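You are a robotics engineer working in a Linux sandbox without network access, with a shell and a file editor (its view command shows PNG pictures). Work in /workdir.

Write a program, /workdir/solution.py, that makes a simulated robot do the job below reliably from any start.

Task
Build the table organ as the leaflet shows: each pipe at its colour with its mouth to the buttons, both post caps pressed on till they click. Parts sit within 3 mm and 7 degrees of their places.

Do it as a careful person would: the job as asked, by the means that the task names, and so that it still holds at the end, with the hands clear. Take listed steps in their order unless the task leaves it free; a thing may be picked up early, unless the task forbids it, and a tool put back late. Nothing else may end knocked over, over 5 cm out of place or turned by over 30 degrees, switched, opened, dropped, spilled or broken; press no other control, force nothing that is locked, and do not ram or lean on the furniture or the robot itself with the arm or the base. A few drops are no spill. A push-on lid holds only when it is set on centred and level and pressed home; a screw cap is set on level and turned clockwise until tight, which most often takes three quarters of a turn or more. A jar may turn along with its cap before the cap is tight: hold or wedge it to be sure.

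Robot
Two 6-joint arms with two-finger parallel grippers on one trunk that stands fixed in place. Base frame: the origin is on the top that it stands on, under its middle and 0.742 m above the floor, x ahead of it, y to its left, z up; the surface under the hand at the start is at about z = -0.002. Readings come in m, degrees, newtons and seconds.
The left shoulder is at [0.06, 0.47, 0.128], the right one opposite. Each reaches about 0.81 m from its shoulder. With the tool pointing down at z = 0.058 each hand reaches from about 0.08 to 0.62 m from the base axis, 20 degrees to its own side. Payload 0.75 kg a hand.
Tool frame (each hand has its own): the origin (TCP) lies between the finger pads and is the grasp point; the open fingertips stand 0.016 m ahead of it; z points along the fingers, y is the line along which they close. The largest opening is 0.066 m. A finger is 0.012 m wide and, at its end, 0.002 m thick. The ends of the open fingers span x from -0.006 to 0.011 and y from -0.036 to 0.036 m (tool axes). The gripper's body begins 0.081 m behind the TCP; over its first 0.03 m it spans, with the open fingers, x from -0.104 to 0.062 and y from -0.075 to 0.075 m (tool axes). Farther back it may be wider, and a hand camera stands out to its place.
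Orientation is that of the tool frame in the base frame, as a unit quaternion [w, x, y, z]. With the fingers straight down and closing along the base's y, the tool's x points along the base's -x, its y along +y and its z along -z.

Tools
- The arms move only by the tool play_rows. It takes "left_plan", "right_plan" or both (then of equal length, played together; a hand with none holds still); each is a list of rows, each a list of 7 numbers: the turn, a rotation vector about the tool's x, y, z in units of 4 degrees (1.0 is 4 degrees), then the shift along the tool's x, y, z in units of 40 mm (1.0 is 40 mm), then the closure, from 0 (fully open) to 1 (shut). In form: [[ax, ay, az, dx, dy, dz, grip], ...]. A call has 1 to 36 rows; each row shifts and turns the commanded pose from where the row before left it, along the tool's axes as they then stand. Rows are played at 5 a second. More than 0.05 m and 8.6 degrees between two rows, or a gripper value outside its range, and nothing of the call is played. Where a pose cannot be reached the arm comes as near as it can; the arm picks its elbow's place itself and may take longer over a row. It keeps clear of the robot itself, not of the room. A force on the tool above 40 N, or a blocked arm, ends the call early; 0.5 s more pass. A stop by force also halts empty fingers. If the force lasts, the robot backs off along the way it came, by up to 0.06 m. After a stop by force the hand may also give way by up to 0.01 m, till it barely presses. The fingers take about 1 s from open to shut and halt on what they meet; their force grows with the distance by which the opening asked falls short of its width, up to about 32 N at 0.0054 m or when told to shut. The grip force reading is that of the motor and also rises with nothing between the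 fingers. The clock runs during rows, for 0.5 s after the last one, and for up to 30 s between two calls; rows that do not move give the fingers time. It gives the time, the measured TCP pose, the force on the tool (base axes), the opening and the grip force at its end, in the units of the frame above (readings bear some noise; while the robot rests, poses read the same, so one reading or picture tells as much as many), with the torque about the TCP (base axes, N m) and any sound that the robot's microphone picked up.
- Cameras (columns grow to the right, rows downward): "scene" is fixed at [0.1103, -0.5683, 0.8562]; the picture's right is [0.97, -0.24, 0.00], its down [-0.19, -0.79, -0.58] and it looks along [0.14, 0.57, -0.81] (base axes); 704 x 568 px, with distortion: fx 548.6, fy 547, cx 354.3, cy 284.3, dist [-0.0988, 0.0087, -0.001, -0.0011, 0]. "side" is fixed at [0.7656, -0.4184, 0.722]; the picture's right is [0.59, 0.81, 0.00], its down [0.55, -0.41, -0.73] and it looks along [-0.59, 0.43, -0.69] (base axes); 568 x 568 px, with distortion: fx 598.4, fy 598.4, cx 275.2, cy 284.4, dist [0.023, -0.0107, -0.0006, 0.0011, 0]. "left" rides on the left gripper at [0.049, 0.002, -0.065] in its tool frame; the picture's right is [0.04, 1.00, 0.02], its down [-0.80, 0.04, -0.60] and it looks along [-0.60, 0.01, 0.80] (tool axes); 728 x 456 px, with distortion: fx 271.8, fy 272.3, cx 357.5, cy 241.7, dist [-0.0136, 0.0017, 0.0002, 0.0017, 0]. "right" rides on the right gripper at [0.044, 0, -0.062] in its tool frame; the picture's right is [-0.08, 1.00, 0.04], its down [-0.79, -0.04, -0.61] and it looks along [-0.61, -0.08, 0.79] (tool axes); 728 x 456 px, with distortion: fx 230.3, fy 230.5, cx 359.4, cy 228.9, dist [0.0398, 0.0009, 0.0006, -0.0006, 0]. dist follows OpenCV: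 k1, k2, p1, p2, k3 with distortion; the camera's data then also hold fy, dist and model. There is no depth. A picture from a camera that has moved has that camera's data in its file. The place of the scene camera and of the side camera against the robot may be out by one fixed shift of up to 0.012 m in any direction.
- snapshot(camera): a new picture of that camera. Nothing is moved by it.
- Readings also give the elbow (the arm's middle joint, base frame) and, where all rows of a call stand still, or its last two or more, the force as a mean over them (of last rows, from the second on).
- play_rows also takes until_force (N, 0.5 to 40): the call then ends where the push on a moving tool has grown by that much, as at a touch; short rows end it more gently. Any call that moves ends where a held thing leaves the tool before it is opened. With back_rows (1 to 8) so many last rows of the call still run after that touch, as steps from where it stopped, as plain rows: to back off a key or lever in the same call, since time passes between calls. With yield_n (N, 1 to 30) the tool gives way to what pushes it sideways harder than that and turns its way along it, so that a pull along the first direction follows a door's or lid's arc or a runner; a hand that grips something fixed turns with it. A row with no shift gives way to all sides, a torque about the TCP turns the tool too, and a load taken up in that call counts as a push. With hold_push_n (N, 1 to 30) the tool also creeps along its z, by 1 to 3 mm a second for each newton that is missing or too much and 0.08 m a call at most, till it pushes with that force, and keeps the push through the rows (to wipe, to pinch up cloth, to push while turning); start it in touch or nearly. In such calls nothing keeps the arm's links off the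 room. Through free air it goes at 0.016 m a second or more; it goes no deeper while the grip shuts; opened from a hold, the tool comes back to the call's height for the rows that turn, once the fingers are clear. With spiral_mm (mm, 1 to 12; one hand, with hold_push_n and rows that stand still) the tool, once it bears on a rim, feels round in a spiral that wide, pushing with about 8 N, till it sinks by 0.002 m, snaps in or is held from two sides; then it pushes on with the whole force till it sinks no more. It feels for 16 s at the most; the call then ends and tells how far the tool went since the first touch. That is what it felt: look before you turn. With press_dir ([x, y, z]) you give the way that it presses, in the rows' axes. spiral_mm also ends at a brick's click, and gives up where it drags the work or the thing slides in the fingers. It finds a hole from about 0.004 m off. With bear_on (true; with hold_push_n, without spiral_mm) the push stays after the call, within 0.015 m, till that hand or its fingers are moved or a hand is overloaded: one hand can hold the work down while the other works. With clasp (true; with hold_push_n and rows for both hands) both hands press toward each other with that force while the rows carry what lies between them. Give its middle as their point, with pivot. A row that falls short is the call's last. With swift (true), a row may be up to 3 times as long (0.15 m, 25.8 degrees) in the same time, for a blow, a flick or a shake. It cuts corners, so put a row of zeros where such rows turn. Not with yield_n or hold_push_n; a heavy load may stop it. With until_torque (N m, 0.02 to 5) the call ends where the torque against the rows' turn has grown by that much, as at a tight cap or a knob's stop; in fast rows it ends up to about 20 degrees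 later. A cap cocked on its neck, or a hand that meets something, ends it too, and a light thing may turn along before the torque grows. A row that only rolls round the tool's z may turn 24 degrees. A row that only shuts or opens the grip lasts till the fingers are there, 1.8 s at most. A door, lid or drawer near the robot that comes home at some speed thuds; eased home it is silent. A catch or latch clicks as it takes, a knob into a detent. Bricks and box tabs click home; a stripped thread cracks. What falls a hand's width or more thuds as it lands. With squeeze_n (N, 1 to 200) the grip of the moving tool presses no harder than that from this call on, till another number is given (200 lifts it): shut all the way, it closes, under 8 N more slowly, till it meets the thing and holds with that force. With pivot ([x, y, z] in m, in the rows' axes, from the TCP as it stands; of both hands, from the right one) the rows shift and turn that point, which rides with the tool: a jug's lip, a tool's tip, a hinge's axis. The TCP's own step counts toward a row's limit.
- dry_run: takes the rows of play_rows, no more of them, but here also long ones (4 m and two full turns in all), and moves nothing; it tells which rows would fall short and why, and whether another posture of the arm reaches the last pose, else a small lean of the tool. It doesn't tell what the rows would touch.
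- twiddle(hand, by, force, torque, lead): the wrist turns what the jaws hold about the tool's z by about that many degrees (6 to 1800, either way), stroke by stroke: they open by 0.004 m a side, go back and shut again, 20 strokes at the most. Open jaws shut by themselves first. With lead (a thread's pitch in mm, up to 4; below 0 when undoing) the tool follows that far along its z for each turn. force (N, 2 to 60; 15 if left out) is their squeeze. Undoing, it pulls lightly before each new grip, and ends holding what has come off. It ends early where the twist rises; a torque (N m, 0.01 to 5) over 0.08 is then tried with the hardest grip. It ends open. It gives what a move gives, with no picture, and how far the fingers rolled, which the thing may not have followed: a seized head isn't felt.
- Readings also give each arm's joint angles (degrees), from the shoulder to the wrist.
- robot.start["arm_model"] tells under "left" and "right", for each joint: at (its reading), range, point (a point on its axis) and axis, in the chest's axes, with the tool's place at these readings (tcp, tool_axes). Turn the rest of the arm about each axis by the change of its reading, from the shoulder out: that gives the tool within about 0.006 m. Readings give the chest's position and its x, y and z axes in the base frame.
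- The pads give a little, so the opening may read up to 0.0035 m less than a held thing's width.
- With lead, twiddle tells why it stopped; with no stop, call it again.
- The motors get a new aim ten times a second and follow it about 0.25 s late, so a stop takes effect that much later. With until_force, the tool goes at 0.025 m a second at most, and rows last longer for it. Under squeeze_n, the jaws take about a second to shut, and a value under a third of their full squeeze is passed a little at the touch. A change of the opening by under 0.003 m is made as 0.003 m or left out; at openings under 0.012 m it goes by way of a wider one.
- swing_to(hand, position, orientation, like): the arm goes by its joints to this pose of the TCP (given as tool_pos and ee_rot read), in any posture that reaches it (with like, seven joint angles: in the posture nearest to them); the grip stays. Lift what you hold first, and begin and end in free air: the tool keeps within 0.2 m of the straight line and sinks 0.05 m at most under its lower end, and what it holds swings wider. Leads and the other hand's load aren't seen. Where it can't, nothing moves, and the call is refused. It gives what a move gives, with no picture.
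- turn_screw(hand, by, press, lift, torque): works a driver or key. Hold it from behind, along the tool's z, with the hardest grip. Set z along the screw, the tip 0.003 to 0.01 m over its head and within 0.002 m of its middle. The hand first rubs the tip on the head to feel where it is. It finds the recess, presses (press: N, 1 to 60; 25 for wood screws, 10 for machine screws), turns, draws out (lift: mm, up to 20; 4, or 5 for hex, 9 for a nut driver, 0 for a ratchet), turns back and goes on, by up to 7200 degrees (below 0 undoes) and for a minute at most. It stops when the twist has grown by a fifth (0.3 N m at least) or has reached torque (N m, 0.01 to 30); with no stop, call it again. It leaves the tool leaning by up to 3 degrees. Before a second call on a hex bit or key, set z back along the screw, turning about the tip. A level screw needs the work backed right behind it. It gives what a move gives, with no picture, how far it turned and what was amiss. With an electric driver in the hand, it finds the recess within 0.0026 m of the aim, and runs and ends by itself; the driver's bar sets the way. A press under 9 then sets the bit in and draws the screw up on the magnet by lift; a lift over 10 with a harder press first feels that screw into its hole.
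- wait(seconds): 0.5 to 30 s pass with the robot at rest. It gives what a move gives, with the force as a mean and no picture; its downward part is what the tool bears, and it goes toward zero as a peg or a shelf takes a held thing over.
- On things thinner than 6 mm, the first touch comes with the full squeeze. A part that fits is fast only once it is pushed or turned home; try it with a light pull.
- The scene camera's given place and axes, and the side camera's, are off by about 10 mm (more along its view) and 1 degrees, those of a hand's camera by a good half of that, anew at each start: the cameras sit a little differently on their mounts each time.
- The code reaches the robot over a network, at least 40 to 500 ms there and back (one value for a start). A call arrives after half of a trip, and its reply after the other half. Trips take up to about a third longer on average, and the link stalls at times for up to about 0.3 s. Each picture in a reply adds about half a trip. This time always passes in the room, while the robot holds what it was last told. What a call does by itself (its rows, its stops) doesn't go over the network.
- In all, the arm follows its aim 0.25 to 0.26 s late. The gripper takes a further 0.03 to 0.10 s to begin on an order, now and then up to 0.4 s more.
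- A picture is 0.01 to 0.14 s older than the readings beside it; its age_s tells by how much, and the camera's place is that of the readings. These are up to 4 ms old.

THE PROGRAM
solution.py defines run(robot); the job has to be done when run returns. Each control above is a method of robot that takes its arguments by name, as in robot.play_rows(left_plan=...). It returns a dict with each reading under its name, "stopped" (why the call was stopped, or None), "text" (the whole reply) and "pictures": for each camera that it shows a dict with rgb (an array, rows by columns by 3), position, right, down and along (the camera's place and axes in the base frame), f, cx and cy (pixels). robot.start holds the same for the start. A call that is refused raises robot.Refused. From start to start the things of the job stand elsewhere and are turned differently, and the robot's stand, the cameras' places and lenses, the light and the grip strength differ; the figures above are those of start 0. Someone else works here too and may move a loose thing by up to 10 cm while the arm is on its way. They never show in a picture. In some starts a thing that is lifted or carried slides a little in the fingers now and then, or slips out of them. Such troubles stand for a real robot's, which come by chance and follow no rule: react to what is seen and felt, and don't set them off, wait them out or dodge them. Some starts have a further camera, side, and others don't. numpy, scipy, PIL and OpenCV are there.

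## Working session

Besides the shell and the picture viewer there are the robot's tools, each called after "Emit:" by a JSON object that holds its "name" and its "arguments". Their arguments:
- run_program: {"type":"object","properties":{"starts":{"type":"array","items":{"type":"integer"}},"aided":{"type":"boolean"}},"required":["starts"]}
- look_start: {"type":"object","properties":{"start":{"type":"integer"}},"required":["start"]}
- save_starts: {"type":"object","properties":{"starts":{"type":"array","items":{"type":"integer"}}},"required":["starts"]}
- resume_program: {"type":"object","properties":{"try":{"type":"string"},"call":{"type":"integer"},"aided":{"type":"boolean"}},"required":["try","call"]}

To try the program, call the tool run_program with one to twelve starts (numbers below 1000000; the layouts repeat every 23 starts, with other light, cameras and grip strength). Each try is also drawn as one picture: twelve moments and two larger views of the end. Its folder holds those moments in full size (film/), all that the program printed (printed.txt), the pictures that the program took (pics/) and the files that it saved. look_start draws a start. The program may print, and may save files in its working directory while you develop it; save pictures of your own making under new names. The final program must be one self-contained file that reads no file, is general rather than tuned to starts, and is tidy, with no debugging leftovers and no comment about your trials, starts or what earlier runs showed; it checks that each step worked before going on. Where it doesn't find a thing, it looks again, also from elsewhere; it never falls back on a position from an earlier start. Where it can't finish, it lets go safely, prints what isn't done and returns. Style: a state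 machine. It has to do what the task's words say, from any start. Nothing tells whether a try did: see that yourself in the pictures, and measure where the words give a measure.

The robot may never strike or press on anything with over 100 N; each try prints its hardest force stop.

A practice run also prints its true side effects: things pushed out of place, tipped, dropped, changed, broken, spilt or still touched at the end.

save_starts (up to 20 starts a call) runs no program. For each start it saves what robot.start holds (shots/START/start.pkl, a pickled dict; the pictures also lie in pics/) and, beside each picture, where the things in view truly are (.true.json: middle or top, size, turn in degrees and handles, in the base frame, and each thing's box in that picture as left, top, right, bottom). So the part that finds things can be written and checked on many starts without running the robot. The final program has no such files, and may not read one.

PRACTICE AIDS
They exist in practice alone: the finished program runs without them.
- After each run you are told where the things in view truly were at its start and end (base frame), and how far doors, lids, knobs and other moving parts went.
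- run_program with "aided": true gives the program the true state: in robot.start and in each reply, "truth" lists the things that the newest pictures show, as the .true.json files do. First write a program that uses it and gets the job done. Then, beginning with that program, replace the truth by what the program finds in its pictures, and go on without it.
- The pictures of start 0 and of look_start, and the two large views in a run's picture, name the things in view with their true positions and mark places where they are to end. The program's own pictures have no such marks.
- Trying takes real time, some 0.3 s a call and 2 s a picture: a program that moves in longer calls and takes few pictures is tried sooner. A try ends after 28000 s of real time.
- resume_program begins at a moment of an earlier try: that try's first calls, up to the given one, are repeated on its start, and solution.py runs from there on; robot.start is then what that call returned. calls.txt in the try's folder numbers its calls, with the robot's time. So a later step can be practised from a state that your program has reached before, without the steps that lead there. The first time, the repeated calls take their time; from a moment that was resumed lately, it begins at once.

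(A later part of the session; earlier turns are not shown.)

```bash
cd /workdir && cat src/00* src/10_geometry.py src/20_arm.py
```

```text
"""Builds the table organ in the leaflet's order: rack, post caps, pipes, buttons.

The arms first calibrate themselves on the holes of the wind chest. Each part is then
found by the hand cameras, picked up, handed over where that is needed, measured in the
fingers, set in its seat and checked. Lengths are in mm, angles in radians.
"""
import itertools
from collections import Counter
from functools import cached_property, lru_cache

import cv2
import numpy as np
from scipy.optimize import least_squares, linear_sum_assignment
from scipy.spatial import ConvexHull

DEG = np.pi / 180
X, Y, Z = np.eye(3)


class Setback(Exception):
    """A step did not work out."""


# ---------------------------------------------------------------- poses and solids

def norm(v):
    return np.sqrt(np.square(v).sum(-1))


def unit(v):
    return v / np.maximum(norm(v), 1e-9)[..., None]


def heading(azimuth, elevation=0.0):
    flat = np.cos(elevation)
    return np.array([flat * np.cos(azimuth), flat * np.sin(azimuth), np.sin(elevation)])


def pose(place=(0, 0, 0), axes=np.eye(3)):
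    result = np.eye(4)
    result[:3, :3], result[:3, 3] = axes, place
    return result


def turn(vector):
    return pose(axes=cv2.Rodrigues(np.array(vector, float))[0])


def turn_of(frame):
    return cv2.Rodrigues(frame[:3, :3].copy())[0].ravel()


def inverse(frame):
    return pose(-frame[:3, 3] @ frame[:3, :3], frame[:3, :3].T)


def carry(frame, points):
    return np.asarray(points, float) @ frame[:3, :3].T + frame[:3, 3]


def about(point, vector):
    return pose(point) @ turn(vector) @ pose(-point)


def twist(vector):
    return pose(vector[:3]) @ turn(vector[3:])


def twist_of(frame):
    return np.r_[frame[:3, 3], turn_of(frame)]


def aligned(frame, target):
    """A frame at the target's place, turned by the least that gives it the target's z axis."""
    axis = np.cross(frame[:3, 2], target[:3, 2])
    swing = turn(unit(axis) * np.arctan2(norm(axis), frame[:3, 2] @ target[:3, 2]))
    return pose(target[:3, 3], (swing @ frame)[:3, :3])


def levelled(frame, upright):
    """A round thing's frame, spun about its z axis to lie square to the floor or to an upright frame."""
    axis = frame[:3, 2]
    if axis[2] > 0.9:
        return aligned(upright, frame)
    return pose(frame[:3, 3], spin_z(np.arctan2(axis[1], axis[0])) @ spin_y(np.arccos(max(axis[2], -1))))


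def between(first, last, share):
    """The pose that lies a share of the straight way from first to last."""
    step = inverse(first) @ last
    return first @ pose(share * step[:3, 3]) @ turn(share * turn_of(step))


def taper(z0, x0, y0, z1, x1, y1):
    """A solid, as its eight corners, between two rectangles that are level in z."""
    return np.array([(x, y, z) for z, xs, ys in ((z0, x0, y0), (z1, x1, y1))
                     for y in ys for x in xs], float)


def box(xs, ys, zs):
    return taper(zs[0], xs, ys, zs[1], xs, ys)


def column(half, zs):
    return box((-half, half), (-half, half), zs)


def skin(solid, spacing):
    """Points spread over the faces of a solid."""
    corners = solid.reshape(2, 2, 2, 3)
    steps = [np.linspace(0, 1, int(norm(np.diff(corners, axis=n)).max() / spacing) + 2) for n in range(3)]
    grid = np.einsum("ai,bj,ck,abcx->ijkx", *[np.array([1 - s, s]) for s in steps], corners)
    outside = np.ones(grid.shape[:3], bool)
    outside[1:-1, 1:-1, 1:-1] = False
    return grid[outside]


class Obstacles:
    """Convex solids, asked for their distance from points and for what they hide."""

    FACES = np.array([(0, 2, 3, 1), (4, 5, 7, 6), (0, 1, 5, 4), (2, 6, 7, 3), (0, 4, 6, 2), (1, 3, 7, 5)])

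    def __init__(self, solids):
        solids = np.array(solids)
        quads = solids[:, self.FACES].transpose(2, 1, 0, 3)
        normals = unit(np.cross(quads[2] - quads[0], quads[3] - quads[1]))
        middles = quads.mean(0)
        normals *= np.sign(((middles - solids.mean(1)) * normals).sum(-1))[..., None]
        self.normals = normals.reshape(-1, 3).astype(np.float32)
        self.levels = (normals * middles).sum(-1).reshape(-1, 1).astype(np.float32)

    def heights(self, points):
        over = self.normals @ points.T.astype(np.float32) - self.levels
        return over.reshape(6, len(self.levels) // 6, len(points))

    def gaps(self, points):
        return self.heights(points).max(0).min(0)

    def hide(self, eye, points, swell=0.0):
        return pierced(self.heights(eye[None]) - swell, self.heights(points) - swell).any(0)


def pierced(start, end):
    """Whether lines pass through a convex solid, by the heights of their ends over its faces."""
    fall = start - end
    fall[fall == 0] = 1e-6
    crossing = start / fall
    enter = np.where(fall > 0, crossing, 0).max(0)
    leave = np.where(fall < 0, crossing, 1).min(0)
    return np.maximum(enter, 0) < np.minimum(leave, 1)
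# ---------------------------------------------------------------- the arms

UPPER_ARM = np.array([59.55, 0.0, 300.0])
FOREARM, HAND = 300.0, 199.8
WIDEST = 66.0
PAD = np.array([2.0, 0.0, 12.0])
JOINT_LOW = np.array([-165, -90, 22, -166, 14, -168]) * DEG
JOINT_HIGH = np.array([165, 66, 160, 166, 121, 168]) * DEG
USUAL_SAG = np.array([0, 0.10, 0.13, 0.3, 0.4, 0]) * DEG
USUAL_FRICTION = np.array([0.35, 0.75, 0.65, 0.15, 0.15, 0.3]) * DEG
HAND_SOLIDS = np.array([box((-37, 31), (-76, 76), (-112, -78)), box((-113, -62), (-27, 27), (-138, -88)),
                        box((-62, -36), (-14, 14), (-132, -108)), column(38, (-228, -112))])
UPPER_ARM_SOLID = taper(0, (-45, 45), (-45, 45), 330, (-35, 95), (-45, 45))
FOREARM_SOLID = column(38, (-20, 300))
HAND_SKIN = np.vstack([skin(solid, 24) for solid in HAND_SOLIDS])
FOREARM_SKIN = skin(FOREARM_SOLID, 45)


def spin_z(angle):
    c, s = np.cos(angle), np.sin(angle)
    return np.array([[c, -s, 0], [s, c, 0], [0, 0, 1]])


def spin_y(angle):
    c, s = np.cos(angle), np.sin(angle)
    return np.array([[c, 0, s], [0, 1, 0], [-s, 0, c]])


def finger_solids(opening, levels=(16, -40, -50, -80)):
    """Both fingers in the tool frame, cut into slices at these levels of z."""
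    table = np.array([(-80, -22, 24, 6, 29), (-50, -28, 33, 5, 29), (-40, -23, 26, 4.5, 26.5), (16, -4.5, 8.5, 0, 2)])

    def section(z, side):
        x0, x1, inner, outer = (np.interp(z, table[:, 0], table[:, n]) for n in range(1, 5))
        return z, (x0, x1), (side * (opening / 2 + inner), side * (opening / 2 + outer))

    return np.array([taper(*section(a, side), *section(b, side))
                     for side in (-1, 1) for a, b in zip(levels, levels[1:])])


@lru_cache(None)
def finger_skin(opening):
    slices = finger_solids(opening, (16, 6, -6, -22, -40, -50, -80))
    points = np.vstack([skin(solid, 9 - 0.2 * solid[:, 2].mean()) for solid in slices])
    return np.unique(points.round(3), axis=0)


class Arm:
    """One arm: its kinematics with the calibrated joint offsets, and its soft, sticking drive."""

    def __init__(self, link, side):
        self.link, self.side = link, side
        self.sign = 1 if side == "left" else -1
        self.shoulder = np.array([60.0, self.sign * 470.0, 128.0])
        self.senses = np.array([-self.sign, 1, 1, -self.sign, 1, -self.sign])
        self.offsets, self.mount_error = np.zeros(6), np.zeros(6)
        self.sag, self.friction = USUAL_SAG.copy(), USUAL_FRICTION.copy()
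        self.lags, self.residual, self.drag = [], np.zeros(6), np.zeros(6)
        self.command, self.in_step = self.read_tool, False
        self.grip, self.load, self.palette = 0.0, None, {"dark": [(35, 32, 28)]}
        picture = link.picture(side)
        self.mount = inverse(self.read_tool) @ camera_pose(picture)
        edges = np.array([(15, 15), np.array(picture["rgb"].shape[1::-1]) - 15])
        self.field = (edges - (picture["cx"], picture["cy"])) / picture["f"]
        x, y, z = self.mount[:3, 3]
        self.camera_solid = box((24, x + 17), (y - 11, y + 11), (-92, z + 4))
        self.camera_skin = skin(self.camera_solid, 16)

    @property
    def read_joints(self):
        return np.delete(self.link.state[self.side + "_joint angles"], 2) * self.senses * DEG

    @property
    def read_tool(self):
        w, *vector = self.link.state[self.side + "_ee_rot"]
        vector = np.array(vector)
        told = turn(2 * np.arctan2(norm(vector), w) * unit(vector))
        axes = between(told, self.forward(self.read_joints), 0.4)[:3, :3]
        return pose(1000 * np.array(self.link.state[self.side + "_tool_pos"]), axes)

    @property
    def opening(self):
        return 1000 * self.link.state[self.side + "_opening"]

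    @property
    def tool(self):
        return self.correction(self.read_joints) @ self.read_tool

    @property
    def joints(self):
        coarse = self.read_joints + self.offsets
        fine = self.solve(self.tool)
        return fine if fine is not None and np.abs(fine - coarse).max() < DEG else coarse

    @property
    def mount_fix(self):
        return twist(self.mount_error)

    def correction(self, read_joints):
        return self.forward(read_joints + self.offsets) @ inverse(self.forward(read_joints))

    def frames(self, q):
        """The frames of upper arm, forearm and tool."""
        upper = spin_z(q[0]) @ spin_y(q[1])
        elbow = self.shoulder + upper @ UPPER_ARM
        fore = upper @ spin_y(q[2]) @ spin_z(q[3])
        hand = fore @ spin_y(q[4]) @ spin_z(q[5])
        tip = elbow + FOREARM * fore[:, 2] + HAND * hand[:, 2]
        return pose(self.shoulder, upper), pose(elbow, fore), pose(tip, hand)

    def forward(self, q):
        return self.frames(q)[2]

    def solve(self, tool):
        """Joint angles for a tool pose, elbow up and wrist not flipped; None if too far."""
        wrist = tool[:3, 3] - HAND * tool[:3, 2] - self.shoulder
        upper, crook = norm(UPPER_ARM), np.arctan2(UPPER_ARM[0], UPPER_ARM[2])
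        cosine = (wrist @ wrist - upper ** 2 - FOREARM ** 2) / (2 * upper * FOREARM)
        if abs(cosine) > 1:
            return None
        waist, bend = np.arctan2(wrist[1], wrist[0]), np.arccos(cosine)
        lean = np.arctan2(norm(wrist[:2]), wrist[2]) - np.arctan2(FOREARM * np.sin(bend), upper + FOREARM * cosine)
        m = (spin_z(waist) @ spin_y(lean + bend)).T @ tool[:3, :3]
        return np.array([waist, lean - crook, bend + crook, np.arctan2(m[1, 2], m[0, 2]),
                         np.arctan2(norm(m[:2, 2]), m[2, 2]), np.arctan2(m[2, 1], -m[2, 0])])

    def reach(self, tool, reserve=0.0):
        q = self.solve(tool)
        inside = q is not None and np.all(q > JOINT_LOW + reserve) and np.all(q < JOINT_HIGH - reserve)
        return q if inside else None

    def posture(self, tool):
        q = self.reach(tool, -4 * DEG)
        if q is None:
            raise Setback(f"the {self.side} arm cannot reach there")
        return q

    def hand_solids(self, opening):
        return np.concatenate([finger_solids(opening), HAND_SOLIDS, [self.camera_solid]])

    def solids(self, q=None, opening=None):
        upper, fore, tool = self.frames(self.joints if q is None else q)
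        return [*carry(tool, self.hand_solids(opening or self.opening)),
                carry(fore, FOREARM_SOLID), carry(upper, UPPER_ARM_SOLID)]

    def hand_gap(self, tool, opening, obstacles):
        """The room around the hand; its body is to keep farther off than its fingertips."""
        points = np.vstack([finger_skin(round(opening)), HAND_SKIN, self.camera_skin])
        return (obstacles.gaps(carry(tool, points)) - np.clip(-0.13 * points[:, 2], 0, 10)).min()

    def gap(self, q, opening, obstacles, cargo=None):
        """The room around hand, forearm and cargo (points in the tool frame)."""
        _, fore, tool = self.frames(q)
        room = min(self.hand_gap(tool, opening, obstacles), obstacles.gaps(carry(fore, FOREARM_SKIN)).min() - 10)
        if q[4] > 85 * DEG:
            front = HAND_SKIN[HAND_SKIN[:, 2] > -140]
            if norm(carry(inverse(fore) @ tool, front)[:, :2]).min() < 25:
                return -1.0
        return room if cargo is None else min(room, obstacles.gaps(carry(tool, cargo)).min())

    def share_seen(self, q, points, obstacles):
        """The share of these points that the hand's camera would see in a posture."""
        tool = self.forward(q)
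        camera = tool @ self.mount @ self.mount_fix
        local = carry(inverse(camera), points)
        flat = local[:, :2] / np.maximum(local[:, 2:], 1)
        fingers = Obstacles(carry(tool, finger_solids(WIDEST)))
        hidden = obstacles.hide(camera[:3, 3], points, -0.5) | fingers.hide(camera[:3, 3], points, 2)
        return np.mean(np.all((flat > self.field[0]) & (flat < self.field[1]), 1) & ~hidden)

    def weight_torques(self, q, push=0.0):
        """The joints' torques from the arm's weight and from a downward force at the fingertips."""
        upper, fore, tool = self.frames(q)
        elbow, wrist = fore[:3, 3], tool[:3, 3] - HAND * tool[:3, 2]
        places = np.array([self.shoulder + 0.68 * (elbow - self.shoulder), (elbow + wrist) / 2,
                           carry(tool, (-9, 0, -110)), carry(tool, PAD)])
        weights = np.array([7.8, 10.9, 10.9, push])
        pitch_axis = fore[:3, 1]
        joints = ((self.shoulder, Z, 0), (self.shoulder, upper[:3, 1], 0), (elbow, upper[:3, 1], 1),
                  (wrist, fore[:3, 2], 2), (wrist, pitch_axis, 2), (wrist, tool[:3, 2], 2))
        levers = [(weights[n:] @ (places[n:] - point), axis) for point, axis, n in joints]
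        return np.array([lever[0] * axis[1] - lever[1] * axis[0] for lever, axis in levers]) / 1000

    def aim(self, q, push=0.0):
        """The command under which the joints, dragged as they are, rest at q and push down so hard."""
        lag = self.sag * self.weight_torques(q, -push) - self.friction * self.drag + self.residual
        return self.forward(q - self.offsets - lag)

    def learn(self, fresh):
        """Takes the present lag behind the command into the model of sag and friction."""
        q, asked = self.joints, self.solve(self.command)
        if asked is None or np.abs(q - self.offsets - asked).max() > 5 * DEG:
            self.in_step = False
            raise Setback(f"the {self.side} arm did not follow")
        lag, torques = q - self.offsets - asked, self.weight_torques(q)
        if fresh:
            self.lags.append((torques, -self.drag, lag))
            for n, (loads, drags, lags) in enumerate(np.array(self.lags).T):
                terms = np.vstack([np.c_[loads, drags], np.diag([2.0, 1.5])])
                sums = np.r_[lags, 2.0 * USUAL_SAG[n], 1.5 * USUAL_FRICTION[n]]
                self.sag[n], self.friction[n] = np.linalg.lstsq(terms, sums, rcond=None)[0]
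        self.residual = np.clip(lag - self.sag * torques + self.friction * self.drag, -DEG, DEG)

    def anchor(self):
        """Gives the command outright, since rows only add to a command that is not told back."""
        command = self.command if self.in_step else self.aim(self.joints)
        vector = turn_of(command)
        half = norm(vector) / 2
        self.link.call("swing_to", hand=self.side, position=(command[:3, 3] / 1000).tolist(),
                       orientation=np.r_[np.cos(half), np.sin(half) * unit(vector)].tolist(),
                       like=list(self.link.state[self.side + "_joint angles"]))
        self.command, self.in_step = command, True

    def play(self, commands, **options):
        if not self.in_step:
            self.anchor()
        rows = []
        for command in commands:
            first, whole = self.command, inverse(self.command) @ command
            count = int(max(norm(whole[:3, 3]) / 49, norm(turn_of(whole)) / (8.5 * DEG))) + 1
            for n in range(count):
                following = between(first, command, (n + 1) / count)
                step, self.command = inverse(self.command) @ following, following
                rows.append(np.r_[turn_of(step) / (4 * DEG), step[:3, 3] / 40, self.grip].round(6).tolist())
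            self.command = command
        for n in range(0, len(rows), 36):
            stopped = self.link.call("play_rows", **{self.side + "_plan": rows[n:n + 36]}, **options)
            if stopped:
                self.in_step, self.drag, self.residual = False, np.zeros(6), np.zeros(6)
                raise Setback(f"the {self.side} arm was stopped: {stopped}")

    def follow(self, path):
        """Plays a path of joint angles, a row each, with sag and friction made up for."""
        if not self.in_step:
            self.anchor()
        commands = []
        for before, q in zip(path, path[1:]):
            self.drag = np.clip(self.drag + (q - before) / (0.05 * DEG), -1, 1)
            commands.append(self.aim(q))
        self.play(commands)

    def travel(self, corners):
        """Goes through free air along straight lines in joint space."""
        path = np.vstack([np.linspace(a, b, int(np.abs(b - a).max() / (3 * DEG)) + 2)
                          for a, b in zip(corners, corners[1:])])
        tools = [self.forward(q) for q in path]
        steps = [inverse(a) @ b for a, b in zip(tools, tools[1:])]
        efforts = [max(norm(step[:3, 3]) / 42, norm(turn_of(step)) / (7.8 * DEG), np.abs(change).max() / (10 * DEG))
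                   for step, change in zip(steps, np.diff(path, axis=0))]
        clock = np.r_[0, np.cumsum(efforts)]
        times = clock[-1] * eased(clock[-1])
        self.residual = np.zeros(6)
        self.follow(np.array([np.interp(times, clock, joint) for joint in path.T]).T)
        self.anchor()
        self.learn(fresh=True)

    def line(self, goal, pace=10.0, free=True):
        """Goes straight to a tool pose at a pace in mm a row; free tells that it ends out of touch."""
        start = self.tool
        step = inverse(start) @ goal
        rows = max(norm(step[:3, 3]) / pace, norm(turn_of(step)) / (4 * DEG))
        path = [self.solve(between(start, goal, share)) for share in eased(rows)]
        if any(q is None for q in path) or np.abs(np.diff(path, axis=0)).max() > 40 * DEG:
            raise Setback(f"the {self.side} arm cannot go straight there")
        self.follow(path)
        if free:
            self.learn(fresh=norm(step[:3, 3]) > 15)

    def shift(self, way, pace=3.0):
        """Shifts the command without turning it, which the arm follows best."""
        rows = int(norm(way) / pace) + 1
        self.play([pose(way * (n + 1) / rows) @ self.command for n in range(rows)])

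    def press(self, force):
        """Presses straight down on what the hand touches, and eases off again."""
        q = self.joints
        self.play([self.aim(q, force * share) for share in (0.2, 0.4, 0.6, 0.8, 1, 1, 1, 1, 0.5, 0.1)])

    def set_fingers(self, opening):
        grip = float(np.clip(1 - opening / WIDEST, 0, 1))
        if grip != self.grip:
            if not self.in_step:
                self.anchor()
            self.grip = grip
            self.play([self.command] * 2)


def eased(rows):
    """Shares of a way, one for each row, that takes so many rows at full pace and ends gently."""
    paces = [0.7, 0.3] if rows < 0.7 else [0.5] + [1.0] * int(rows - 0.35) + [0.55, 0.22, 0.08]
    return np.r_[0, np.cumsum(paces)] / np.sum(paces)


def camera_pose(picture):
    u, _, v = np.linalg.svd(np.array([picture["right"], picture["down"], picture["along"]], float).T)
    return pose(1000 * np.array(picture["position"]), u @ v)


class Link:
    """The connection to the robot; it keeps the newest readings."""

    def __init__(self, robot):
        self.robot, self.state, self.clicks = robot, robot.start, 0

    def call(self, control, **arguments):
        """Runs a control and returns why it was stopped or refused, else None."""
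        try:
            self.state = getattr(self.robot, control)(**arguments)
        except self.robot.Refused as refusal:
            return str(refusal)
        self.clicks += "click" in self.state["text"]
        return self.state["stopped"]

    def picture(self, camera):
        return self.robot.snapshot(camera=camera)["pictures"][camera]cat: 'src/00*': No such file or directory
```

```bash
cd /workdir && cat src/30_kit.py src/40_paths.py
```

```text
# ---------------------------------------------------------------- the kit
# Sizes are nominal and are multiplied by the scale that is measured on the chest. The chest
# frame lies on its top in the middle of the pipe row, with the buttons toward -x.

SLOTS = (3.5 - np.arange(8)) * 29.0
BUTTON_ROW, STRIP_ROW, POST_Y = -70.0, -38.0, 137.0
POST_SHOULDER, PIN_TOP, RACK_THICKNESS, MAT_LEVEL = 55.0, 74.7, 9.0, -44.0
RACK_TOP = POST_SHOULDER + RACK_THICKNESS
POCKETS = [(34, side * y) for side in (-1, 1) for y in (210, 265, 320, 375)]
FOOT, MOUTH, BAND, TOE_DEPTH, STEM_DEPTH = 24.5, 44.2, 12.0, 12.0, 18.0
STRIP = skin(box((STRIP_ROW - 11, STRIP_ROW + 11), (-122, 122), (0, 1)), 25)
CHEST_HOLES = np.array([(x, y, 0) for x in (0, BUTTON_ROW) for y in SLOTS])
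PIPES = {"red": (189.0, (190, 45, 45)), "orange": (170.0, (225, 120, 50)), "yellow": (156.0, (230, 195, 60)),
         "green": (147.5, (75, 150, 75)), "teal": (134.0, (55, 160, 160)), "blue": (123.0, (60, 95, 185)),
         "purple": (112.0, (125, 75, 165)), "white": (106.5, (230, 230, 225))}


def lathe(profile, sides=32):
    """The rings of corners of a turned piece, from its (radius, height) pairs."""
    angles = np.arange(sides) * 2 * np.pi / sides
    return np.array([[(r * np.cos(a), r * np.sin(a), z) for a in angles] for r, z in profile])


def block(half_x, half_y, bottom, top):
    rings = lathe([(0, bottom), (2 ** 0.5, bottom), (2 ** 0.5, top), (0, top)], 4)
    return rings @ spin_z(np.pi / 4) * (half_x, half_y, 1)


def edge(a, b, facing, other_facing):
    """Samples (point, direction, normals of the two faces) of a straight edge."""
    count = int(max(norm(b - a) ** 0.7, 1))
    return [(a + (b - a) * (n + 1) / (count + 1), unit(b - a), facing, other_facing) for n in range(count)]


def edges_of(rings):
    ahead, samples = np.roll(rings, -1, 1), []
    facings = unit(np.cross(ahead[1:] - rings[:-1], rings[1:] - ahead[:-1]))
    for m, n in np.ndindex(facings.shape[:2]):
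        for end, other in ((rings[m + 1, n], facings[m, n - 1]), (ahead[m, n], facings[max(m - 1, 0), n])):
            if facings[m, n] @ other < 0.9999:
                samples += edge(rings[m, n], end, facings[m, n], other)
    return samples


def mark(corners, facing):
    """Samples of a line drawn on a face."""
    corners = np.array(corners, float)
    return [sample for a, b in zip(corners, corners[1:]) for sample in edge(a, b, facing, facing)]


def square_mark(middle, half_u, half_v, facing):
    signs = ((-1, -1), (1, -1), (1, 1), (-1, 1), (-1, -1))
    return mark([np.array(middle) + a * half_u + b * half_v for a, b in signs], facing)


def round_mark(middle, radius, facing=Z):
    ring = lathe([(radius * 1.02, 0)], 16)[0] + middle
    return mark([*ring, ring[0]], facing)


class Shape:
    """How a thing looks (pieces, of which the first is convex, and marks) and which room it takes."""

    def __init__(self, scale, pieces, marks, solids, width):
        samples = np.array(marks + [sample for piece in pieces for sample in edges_of(piece)])
        self.points, self.ways, self.facings = scale * samples[:, 0], samples[:, 1], samples[:, 2:]
        bend = self.facings.prod(1).sum(1)
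        self.sharp = (bend < 0.3) | (bend > 0.99999)
        self.faces = np.unique(ConvexHull(np.vstack(pieces[0])).equations.round(5), axis=0) * (1, 1, 1, scale)
        self.corners = scale * np.vstack([np.vstack(piece) for piece in pieces])
        self.solids = scale * np.array(solids)
        self.skin = np.vstack([skin(solid, 12) for solid in self.solids])
        self.width = scale * width
        self.length = self.solids[..., 2].max()
        self.middle = Z * self.length / 2

    def edges(self, frame, eye):
        """Points on the edges that show from the eye, and the edges' directions there."""
        eye = carry(inverse(frame), eye)
        fronts = (np.einsum("nfx,nx->nf", self.facings, unit(eye - self.points)) > 0.12 * self.sharp[:, None]).sum(1)
        shown = np.flatnonzero((fronts == 1) | (fronts == 2) & self.sharp)
        start, end = (self.faces[:, :3] @ points.T + self.faces[:, 3:] + 0.3
                      for points in (eye[None], self.points[shown]))
        shown = shown[~pierced(start, end)]
        return carry(frame, self.points[shown]), self.ways[shown] @ frame[:3, :3].T


def chest_shape(scale):
    body, marks = block(85.5, 152.3, MAT_LEVEL, 0) - 8.4 * X, []
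    for y in SLOTS:
        marks += round_mark((0, y, 0), 4.5) + round_mark((BUTTON_ROW, y, 0), 3.25)
    for y in (*(SLOTS - 12.85), *(SLOTS + 12.85), -120, 120):
        marks += mark([(STRIP_ROW - 7, y, 0), (STRIP_ROW + 7, y, 0)], Z)
    post = lathe([(8.7, 0), (8.7, 4), (5.9, 11), (7.15, 48), (8.1, POST_SHOULDER), (3.8, POST_SHOULDER),
                  (3.8, PIN_TOP - 1), (2.8, PIN_TOP), (0, PIN_TOP)])
    return Shape(scale, [body, post + POST_Y * Y, post - POST_Y * Y], marks, kit_fixtures()[2:3], 171)


def rack_shape(scale):
    plate, marks = block(22, 150, 0, RACK_THICKNESS), []
    for y in SLOTS:
        marks += square_mark((0, y, RACK_THICKNESS), 10.4 * X, 10.4 * Y, Z)
    for y in (-POST_Y, POST_Y):
        marks += round_mark((0, y, RACK_THICKNESS), 4.25)
    return Shape(scale, [plate], marks, [box((-22, 22), (-150, 150), (0, RACK_THICKNESS))], 44)


def pipe_shape(scale, length):
    marks = square_mark(length * Z, 6.8 * X, 6.8 * Y, Z)
    marks += square_mark((-10, 0, MOUTH), 6.7 * Y, 2.3 * Z, -X)
    marks += square_mark((-10, 0, MOUTH - 6.2), 8 * Y, 2.85 * Z, -X)
    for facing in (X, Y, -X, -Y):
        middle, along = 10 * facing + (length - BAND) * Z, 10 * np.cross(Z, facing)
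        marks += mark([middle - along, middle + along], facing)
    foot = lathe([(0, 0), (2.5, 0), (3.85, 1.5), (3.85, 12.2), (6.3, FOOT)])
    solids = [column(10, (FOOT, length)), column(4.5, (0, FOOT))]
    return Shape(scale, [block(10, 10, FOOT, length), foot], marks, solids, 20)


def cap_shape(scale):
    dome = lathe([(0, 0), (8.6, 0), (8.6, 14.5), (7.0, 19), (4.0, 22.3), (0, 22.3)])
    return Shape(scale, [dome], round_mark((0, 0, 0), 4, -Z), [column(8, (0, 22.3))], 17.2)


def button_shape(scale):
    head = lathe([(0, 24), (9, 24), (9, 36), (7.5, 37.7), (0, 38)])
    stem = lathe([(0, 0), (2, 0), (2.9, 1), (2.9, 24)])
    return Shape(scale, [head, stem], [], [column(8.5, (24, 38)), column(2.9, (0, 24))], 18)


class Part:
    """A part of the kit. Its place is given in its carrier's tool frame, or else in the base frame.

    Its badge is the middle of the piece that has its colour.
    """

    def __init__(self, kind, colour, shape, badge):
        self.kind, self.colour, self.shape, self.badge = kind, colour, shape, badge * Z
        self.name = f"{colour} {kind}"
        self.place = self.carrier = self.seat = None
        self.votes = np.zeros(4)

    @property
    def pose(self):
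        return self.carrier.tool @ self.place if self.carrier else self.place

    @pose.setter
    def pose(self, frame):
        self.place = inverse(self.carrier.tool) @ frame if self.carrier else frame

    @property
    def middle(self):
        return carry(self.pose, self.shape.middle)

    @property
    def opening(self):
        """How far the fingers open to take it or to let it go."""
        return min(self.shape.width + 20, WIDEST)

    def pass_to(self, carrier):
        frame = self.pose
        if self.carrier:
            self.carrier.load = None
        if carrier:
            carrier.load = self
        self.carrier = carrier
        self.pose = frame

    def heed_votes(self):
        """Turns the frame so that the face most likely to bear the mouth is toward -x; tells if it had to."""
        face = self.votes.argmax()
        self.place, self.votes = self.place @ turn(face * np.pi / 2 * Z), np.roll(self.votes, -face)
        return face > 0

    def turns(self):
        """The turns about its axis under which it stays the same."""
        count = {"pipe": 1, "rack": 2}.get(self.kind, 12)
        return [turn(2 * np.pi * n / count * Z) for n in range(count)]


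class Seat:
    """Where a part belongs. It begins to engage at the entry height and is free at the clear height."""

    def __init__(self, scene, kind, name, place, entry, lead=0.0):
        self.kind, self.name, self.part, self.failures, self.clicked = kind, name, None, 0, kind != "cap"
        self.frame = scene.chest @ pose(scene.scale * np.array(place))
        self.entry, self.lead = scene.scale * entry, scene.scale * lead * Z
        self.clear = self.entry + self.lead[2] + 24


def kit_seats(scene, colours):
    """The seats in the leaflet's order."""
    seats = [Seat(scene, "rack", "rack", (0, 0, POST_SHOULDER), PIN_TOP - POST_SHOULDER)]
    seats += [Seat(scene, "cap", f"{side} cap", (0, y, RACK_TOP), PIN_TOP - RACK_TOP)
              for side, y in (("left", POST_Y), ("right", -POST_Y))]
    seats += [Seat(scene, "pipe", f"{colours[n]} pipe", (0, SLOTS[n], -TOE_DEPTH), RACK_TOP + TOE_DEPTH - FOOT, FOOT)
              for n in (3, 2, 1, 0, 4, 5, 6, 7)]
    return seats + [Seat(scene, "button", f"button {n + 1}", (BUTTON_ROW, SLOTS[n], -STEM_DEPTH), STEM_DEPTH)
                    for n in (3, 2, 1, 0, 4, 5, 6, 7)]


def kit_parts(scale):
    cap, button = cap_shape(scale), button_shape(scale)
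    parts = [Part("rack", "dark", rack_shape(scale), 0)]
    parts += [Part("pipe", colour, pipe_shape(scale, length), scale * (length - 5))
              for colour, (length, _) in PIPES.items()]
    parts += [Part("cap", "brass", cap, scale * 10) for _ in range(2)]
    return parts + [Part("button", "white", button, scale * 31) for _ in SLOTS]


def kit_fixtures():
    """What stands fixed about the chest, in its frame; table, mat and chest come first."""
    floor = MAT_LEVEL
    solids = [box((-900, 900), (-1200, 1200), (-400, floor - 8)), box((-216, 103), (-419, 419), (-90, floor)),
              box((-94, 77), (-152.4, 152.4), (-90, 0))]
    solids += [box((14, 54), (side * 188, side * 400), (-90, floor + 40)) for side in (-1, 1)]
    solids += [box((-92, -60), (side * 188, side * 400), (-90, floor + 14)) for side in (-1, 1)]
    solids += [box((34, 82), (-110, 110), (0, 36)), taper(-60, (112, 400), (-320, 320), 400, (280, 400), (-320, 320))]
    for side in (-1, 1):
        solids += [column(4.5, (0, POST_SHOULDER)) + side * POST_Y * Y, column(3, (0, PIN_TOP)) + side * POST_Y * Y,
                   box((-198, -134), (side * 54, side * 62), (-90, floor + 8))]
    return np.array(solids)


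def robot_fixtures():
    solids = [column(55, (-20, 110)), column(25, (0, 1200))]
    for side in (-1, 1):
        solids += [box((-150, 165), (side * 365, side * 575), (-20, 12)), column(75, (0, 175)) + (60, side * 470, 0)]
    return solids


class Scene:
    """All that is known of the work place."""

    def __init__(self, arms):
        self.arms, self.parts = arms, []
        self.chest, self.scale, self.surveyed = None, 1.0, False

    def at(self, *place):
        return carry(self.chest, self.scale * np.array(place))

    def other(self, arm):
        return self.arms[arm is self.arms[0]]

    def fixtures(self):
        if self.chest is None:
            return [column(2000, (-100, 130)), *robot_fixtures()]
        return [*carry(self.chest, self.scale * kit_fixtures()), *robot_fixtures()]

    def solids(self, without=()):
        solids = self.fixtures()
        for part in self.parts:
            if part.place is not None and part not in without:
                solids += list(carry(part.pose, part.shape.solids))
        return solids

    def keep_out(self):
        """Room in which things may stand that have not been seen."""
        if self.chest is None:
            return []
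        zones = [box((-260, 600), (side * 570, side * 900), (-90, 130)) for side in (-1, 1)]
        if not self.surveyed:
            zones += [box((10, 60), (side * 165, side * 400), (-90, 148)) for side in (-1, 1)]
        return list(carry(self.chest, self.scale * np.array(zones)))

    def obstacles(self, arm):
        """What an arm has to keep clear of."""
        return Obstacles(self.solids([arm.load]) + self.keep_out() + self.other(arm).solids())

    def badges_like(self, part):
        gold = {"yellow", "brass"}
        return [carry(other.pose, other.badge) for other in self.parts if other is not part and other.place is not None
                and (other.colour == part.colour or {other.colour, part.colour} == gold)]

    def ground(self, point):
        """The height of the fixed surface under a point."""
        flat = carry(inverse(self.chest), point)[:2] / self.scale
        tops = [solid[:, 2].max() for solid in kit_fixtures()[:3]
                if np.all(solid[:, :2].min(0) < flat) and np.all(flat < solid[:, :2].max(0))]
        return self.at(0, 0, max(tops, default=MAT_LEVEL))[2]
# ---------------------------------------------------------------- paths and viewpoints

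LEVERS = np.array([450, 450, 350, 150, 200, 110])


def span(a, b):
    """About how far the arm's parts go between two postures."""
    return norm((a - b) * LEVERS)


def find_route(arm, goal, obstacles, cargo, margin, rng):
    """Corners of a joint path that keeps the margin, save where its ends themselves do not."""
    start, opening = arm.joints, arm.opening
    ends = [(q, arm.gap(q, opening, obstacles, cargo) - 1.5) for q in (start, goal)]

    def free(q):
        needed = min(margin, *(gap + 0.12 * span(q, end) for end, gap in ends))
        return arm.gap(q, opening, obstacles, cargo) >= needed

    def clear(a, b):
        count = int(span(a, b) / 14) + 2
        order = sorted(range(1, count), key=lambda n: -(n & -n))
        return all(free(a + (b - a) * n / count) for n in order)

    def shortened(corners):
        for n in range(len(corners) - 1, 1, -1):
            if clear(corners[0], corners[n]):
                return corners[:1] + shortened(corners[n:])
        return corners[:1] + shortened(corners[1:]) if corners else []

    if clear(start, goal):
        return [start, goal]
    trees = [[start]], [[goal]]
    for attempt in range(500):
        side = attempt % 2
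        if attempt < 60:
            way = unit(Z + attempt / 60 * rng.normal(size=3)) * rng.uniform(40, 170)
            q = arm.solve(pose(way) @ arm.forward(ends[side][0]))
        else:
            q = start + (goal - start) * rng.uniform(-0.1, 1.1, 6)
            q += rng.normal((0, -15, 0, 0, 0, 0), 10 + attempt / 25) * DEG
        if q is None:
            continue
        q = np.clip(q, JOINT_LOW, JOINT_HIGH)
        if not free(q):
            continue
        branches = [next((branch for branch in sorted(tree, key=lambda b: span(b[-1], q))[:3]
                          if clear(branch[-1], q)), None) for tree in trees]
        if all(branches):
            return shortened(branches[0] + [q] + branches[1][::-1])
        for tree, branch in zip(trees, branches):
            if branch:
                tree.append(branch + [q])
    return None


def viewpoints(arm, target, direction, distance, squint=19 * DEG):
    """Postures in which the hand's camera sees a target, past the fingers, from a direction."""
    toward = spin_z(np.arctan2(direction[1], direction[0])) @ spin_y(np.pi + np.arccos(direction[2]))
    for roll in np.arange(0, 360, 30) * DEG:
        axes = toward @ spin_z(roll) @ spin_y(squint)
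        q = arm.reach(pose(target + distance * direction - axes @ arm.mount[:3, 3], axes), 2 * DEG)
        if q is not None:
            yield q


def hand_down(place, azimuth=0.0, pitch=0.0):
    """A tool pose whose fingers point down, and by the pitch toward the azimuth."""
    return pose(place, spin_z(azimuth) @ spin_y(np.pi - pitch))
```

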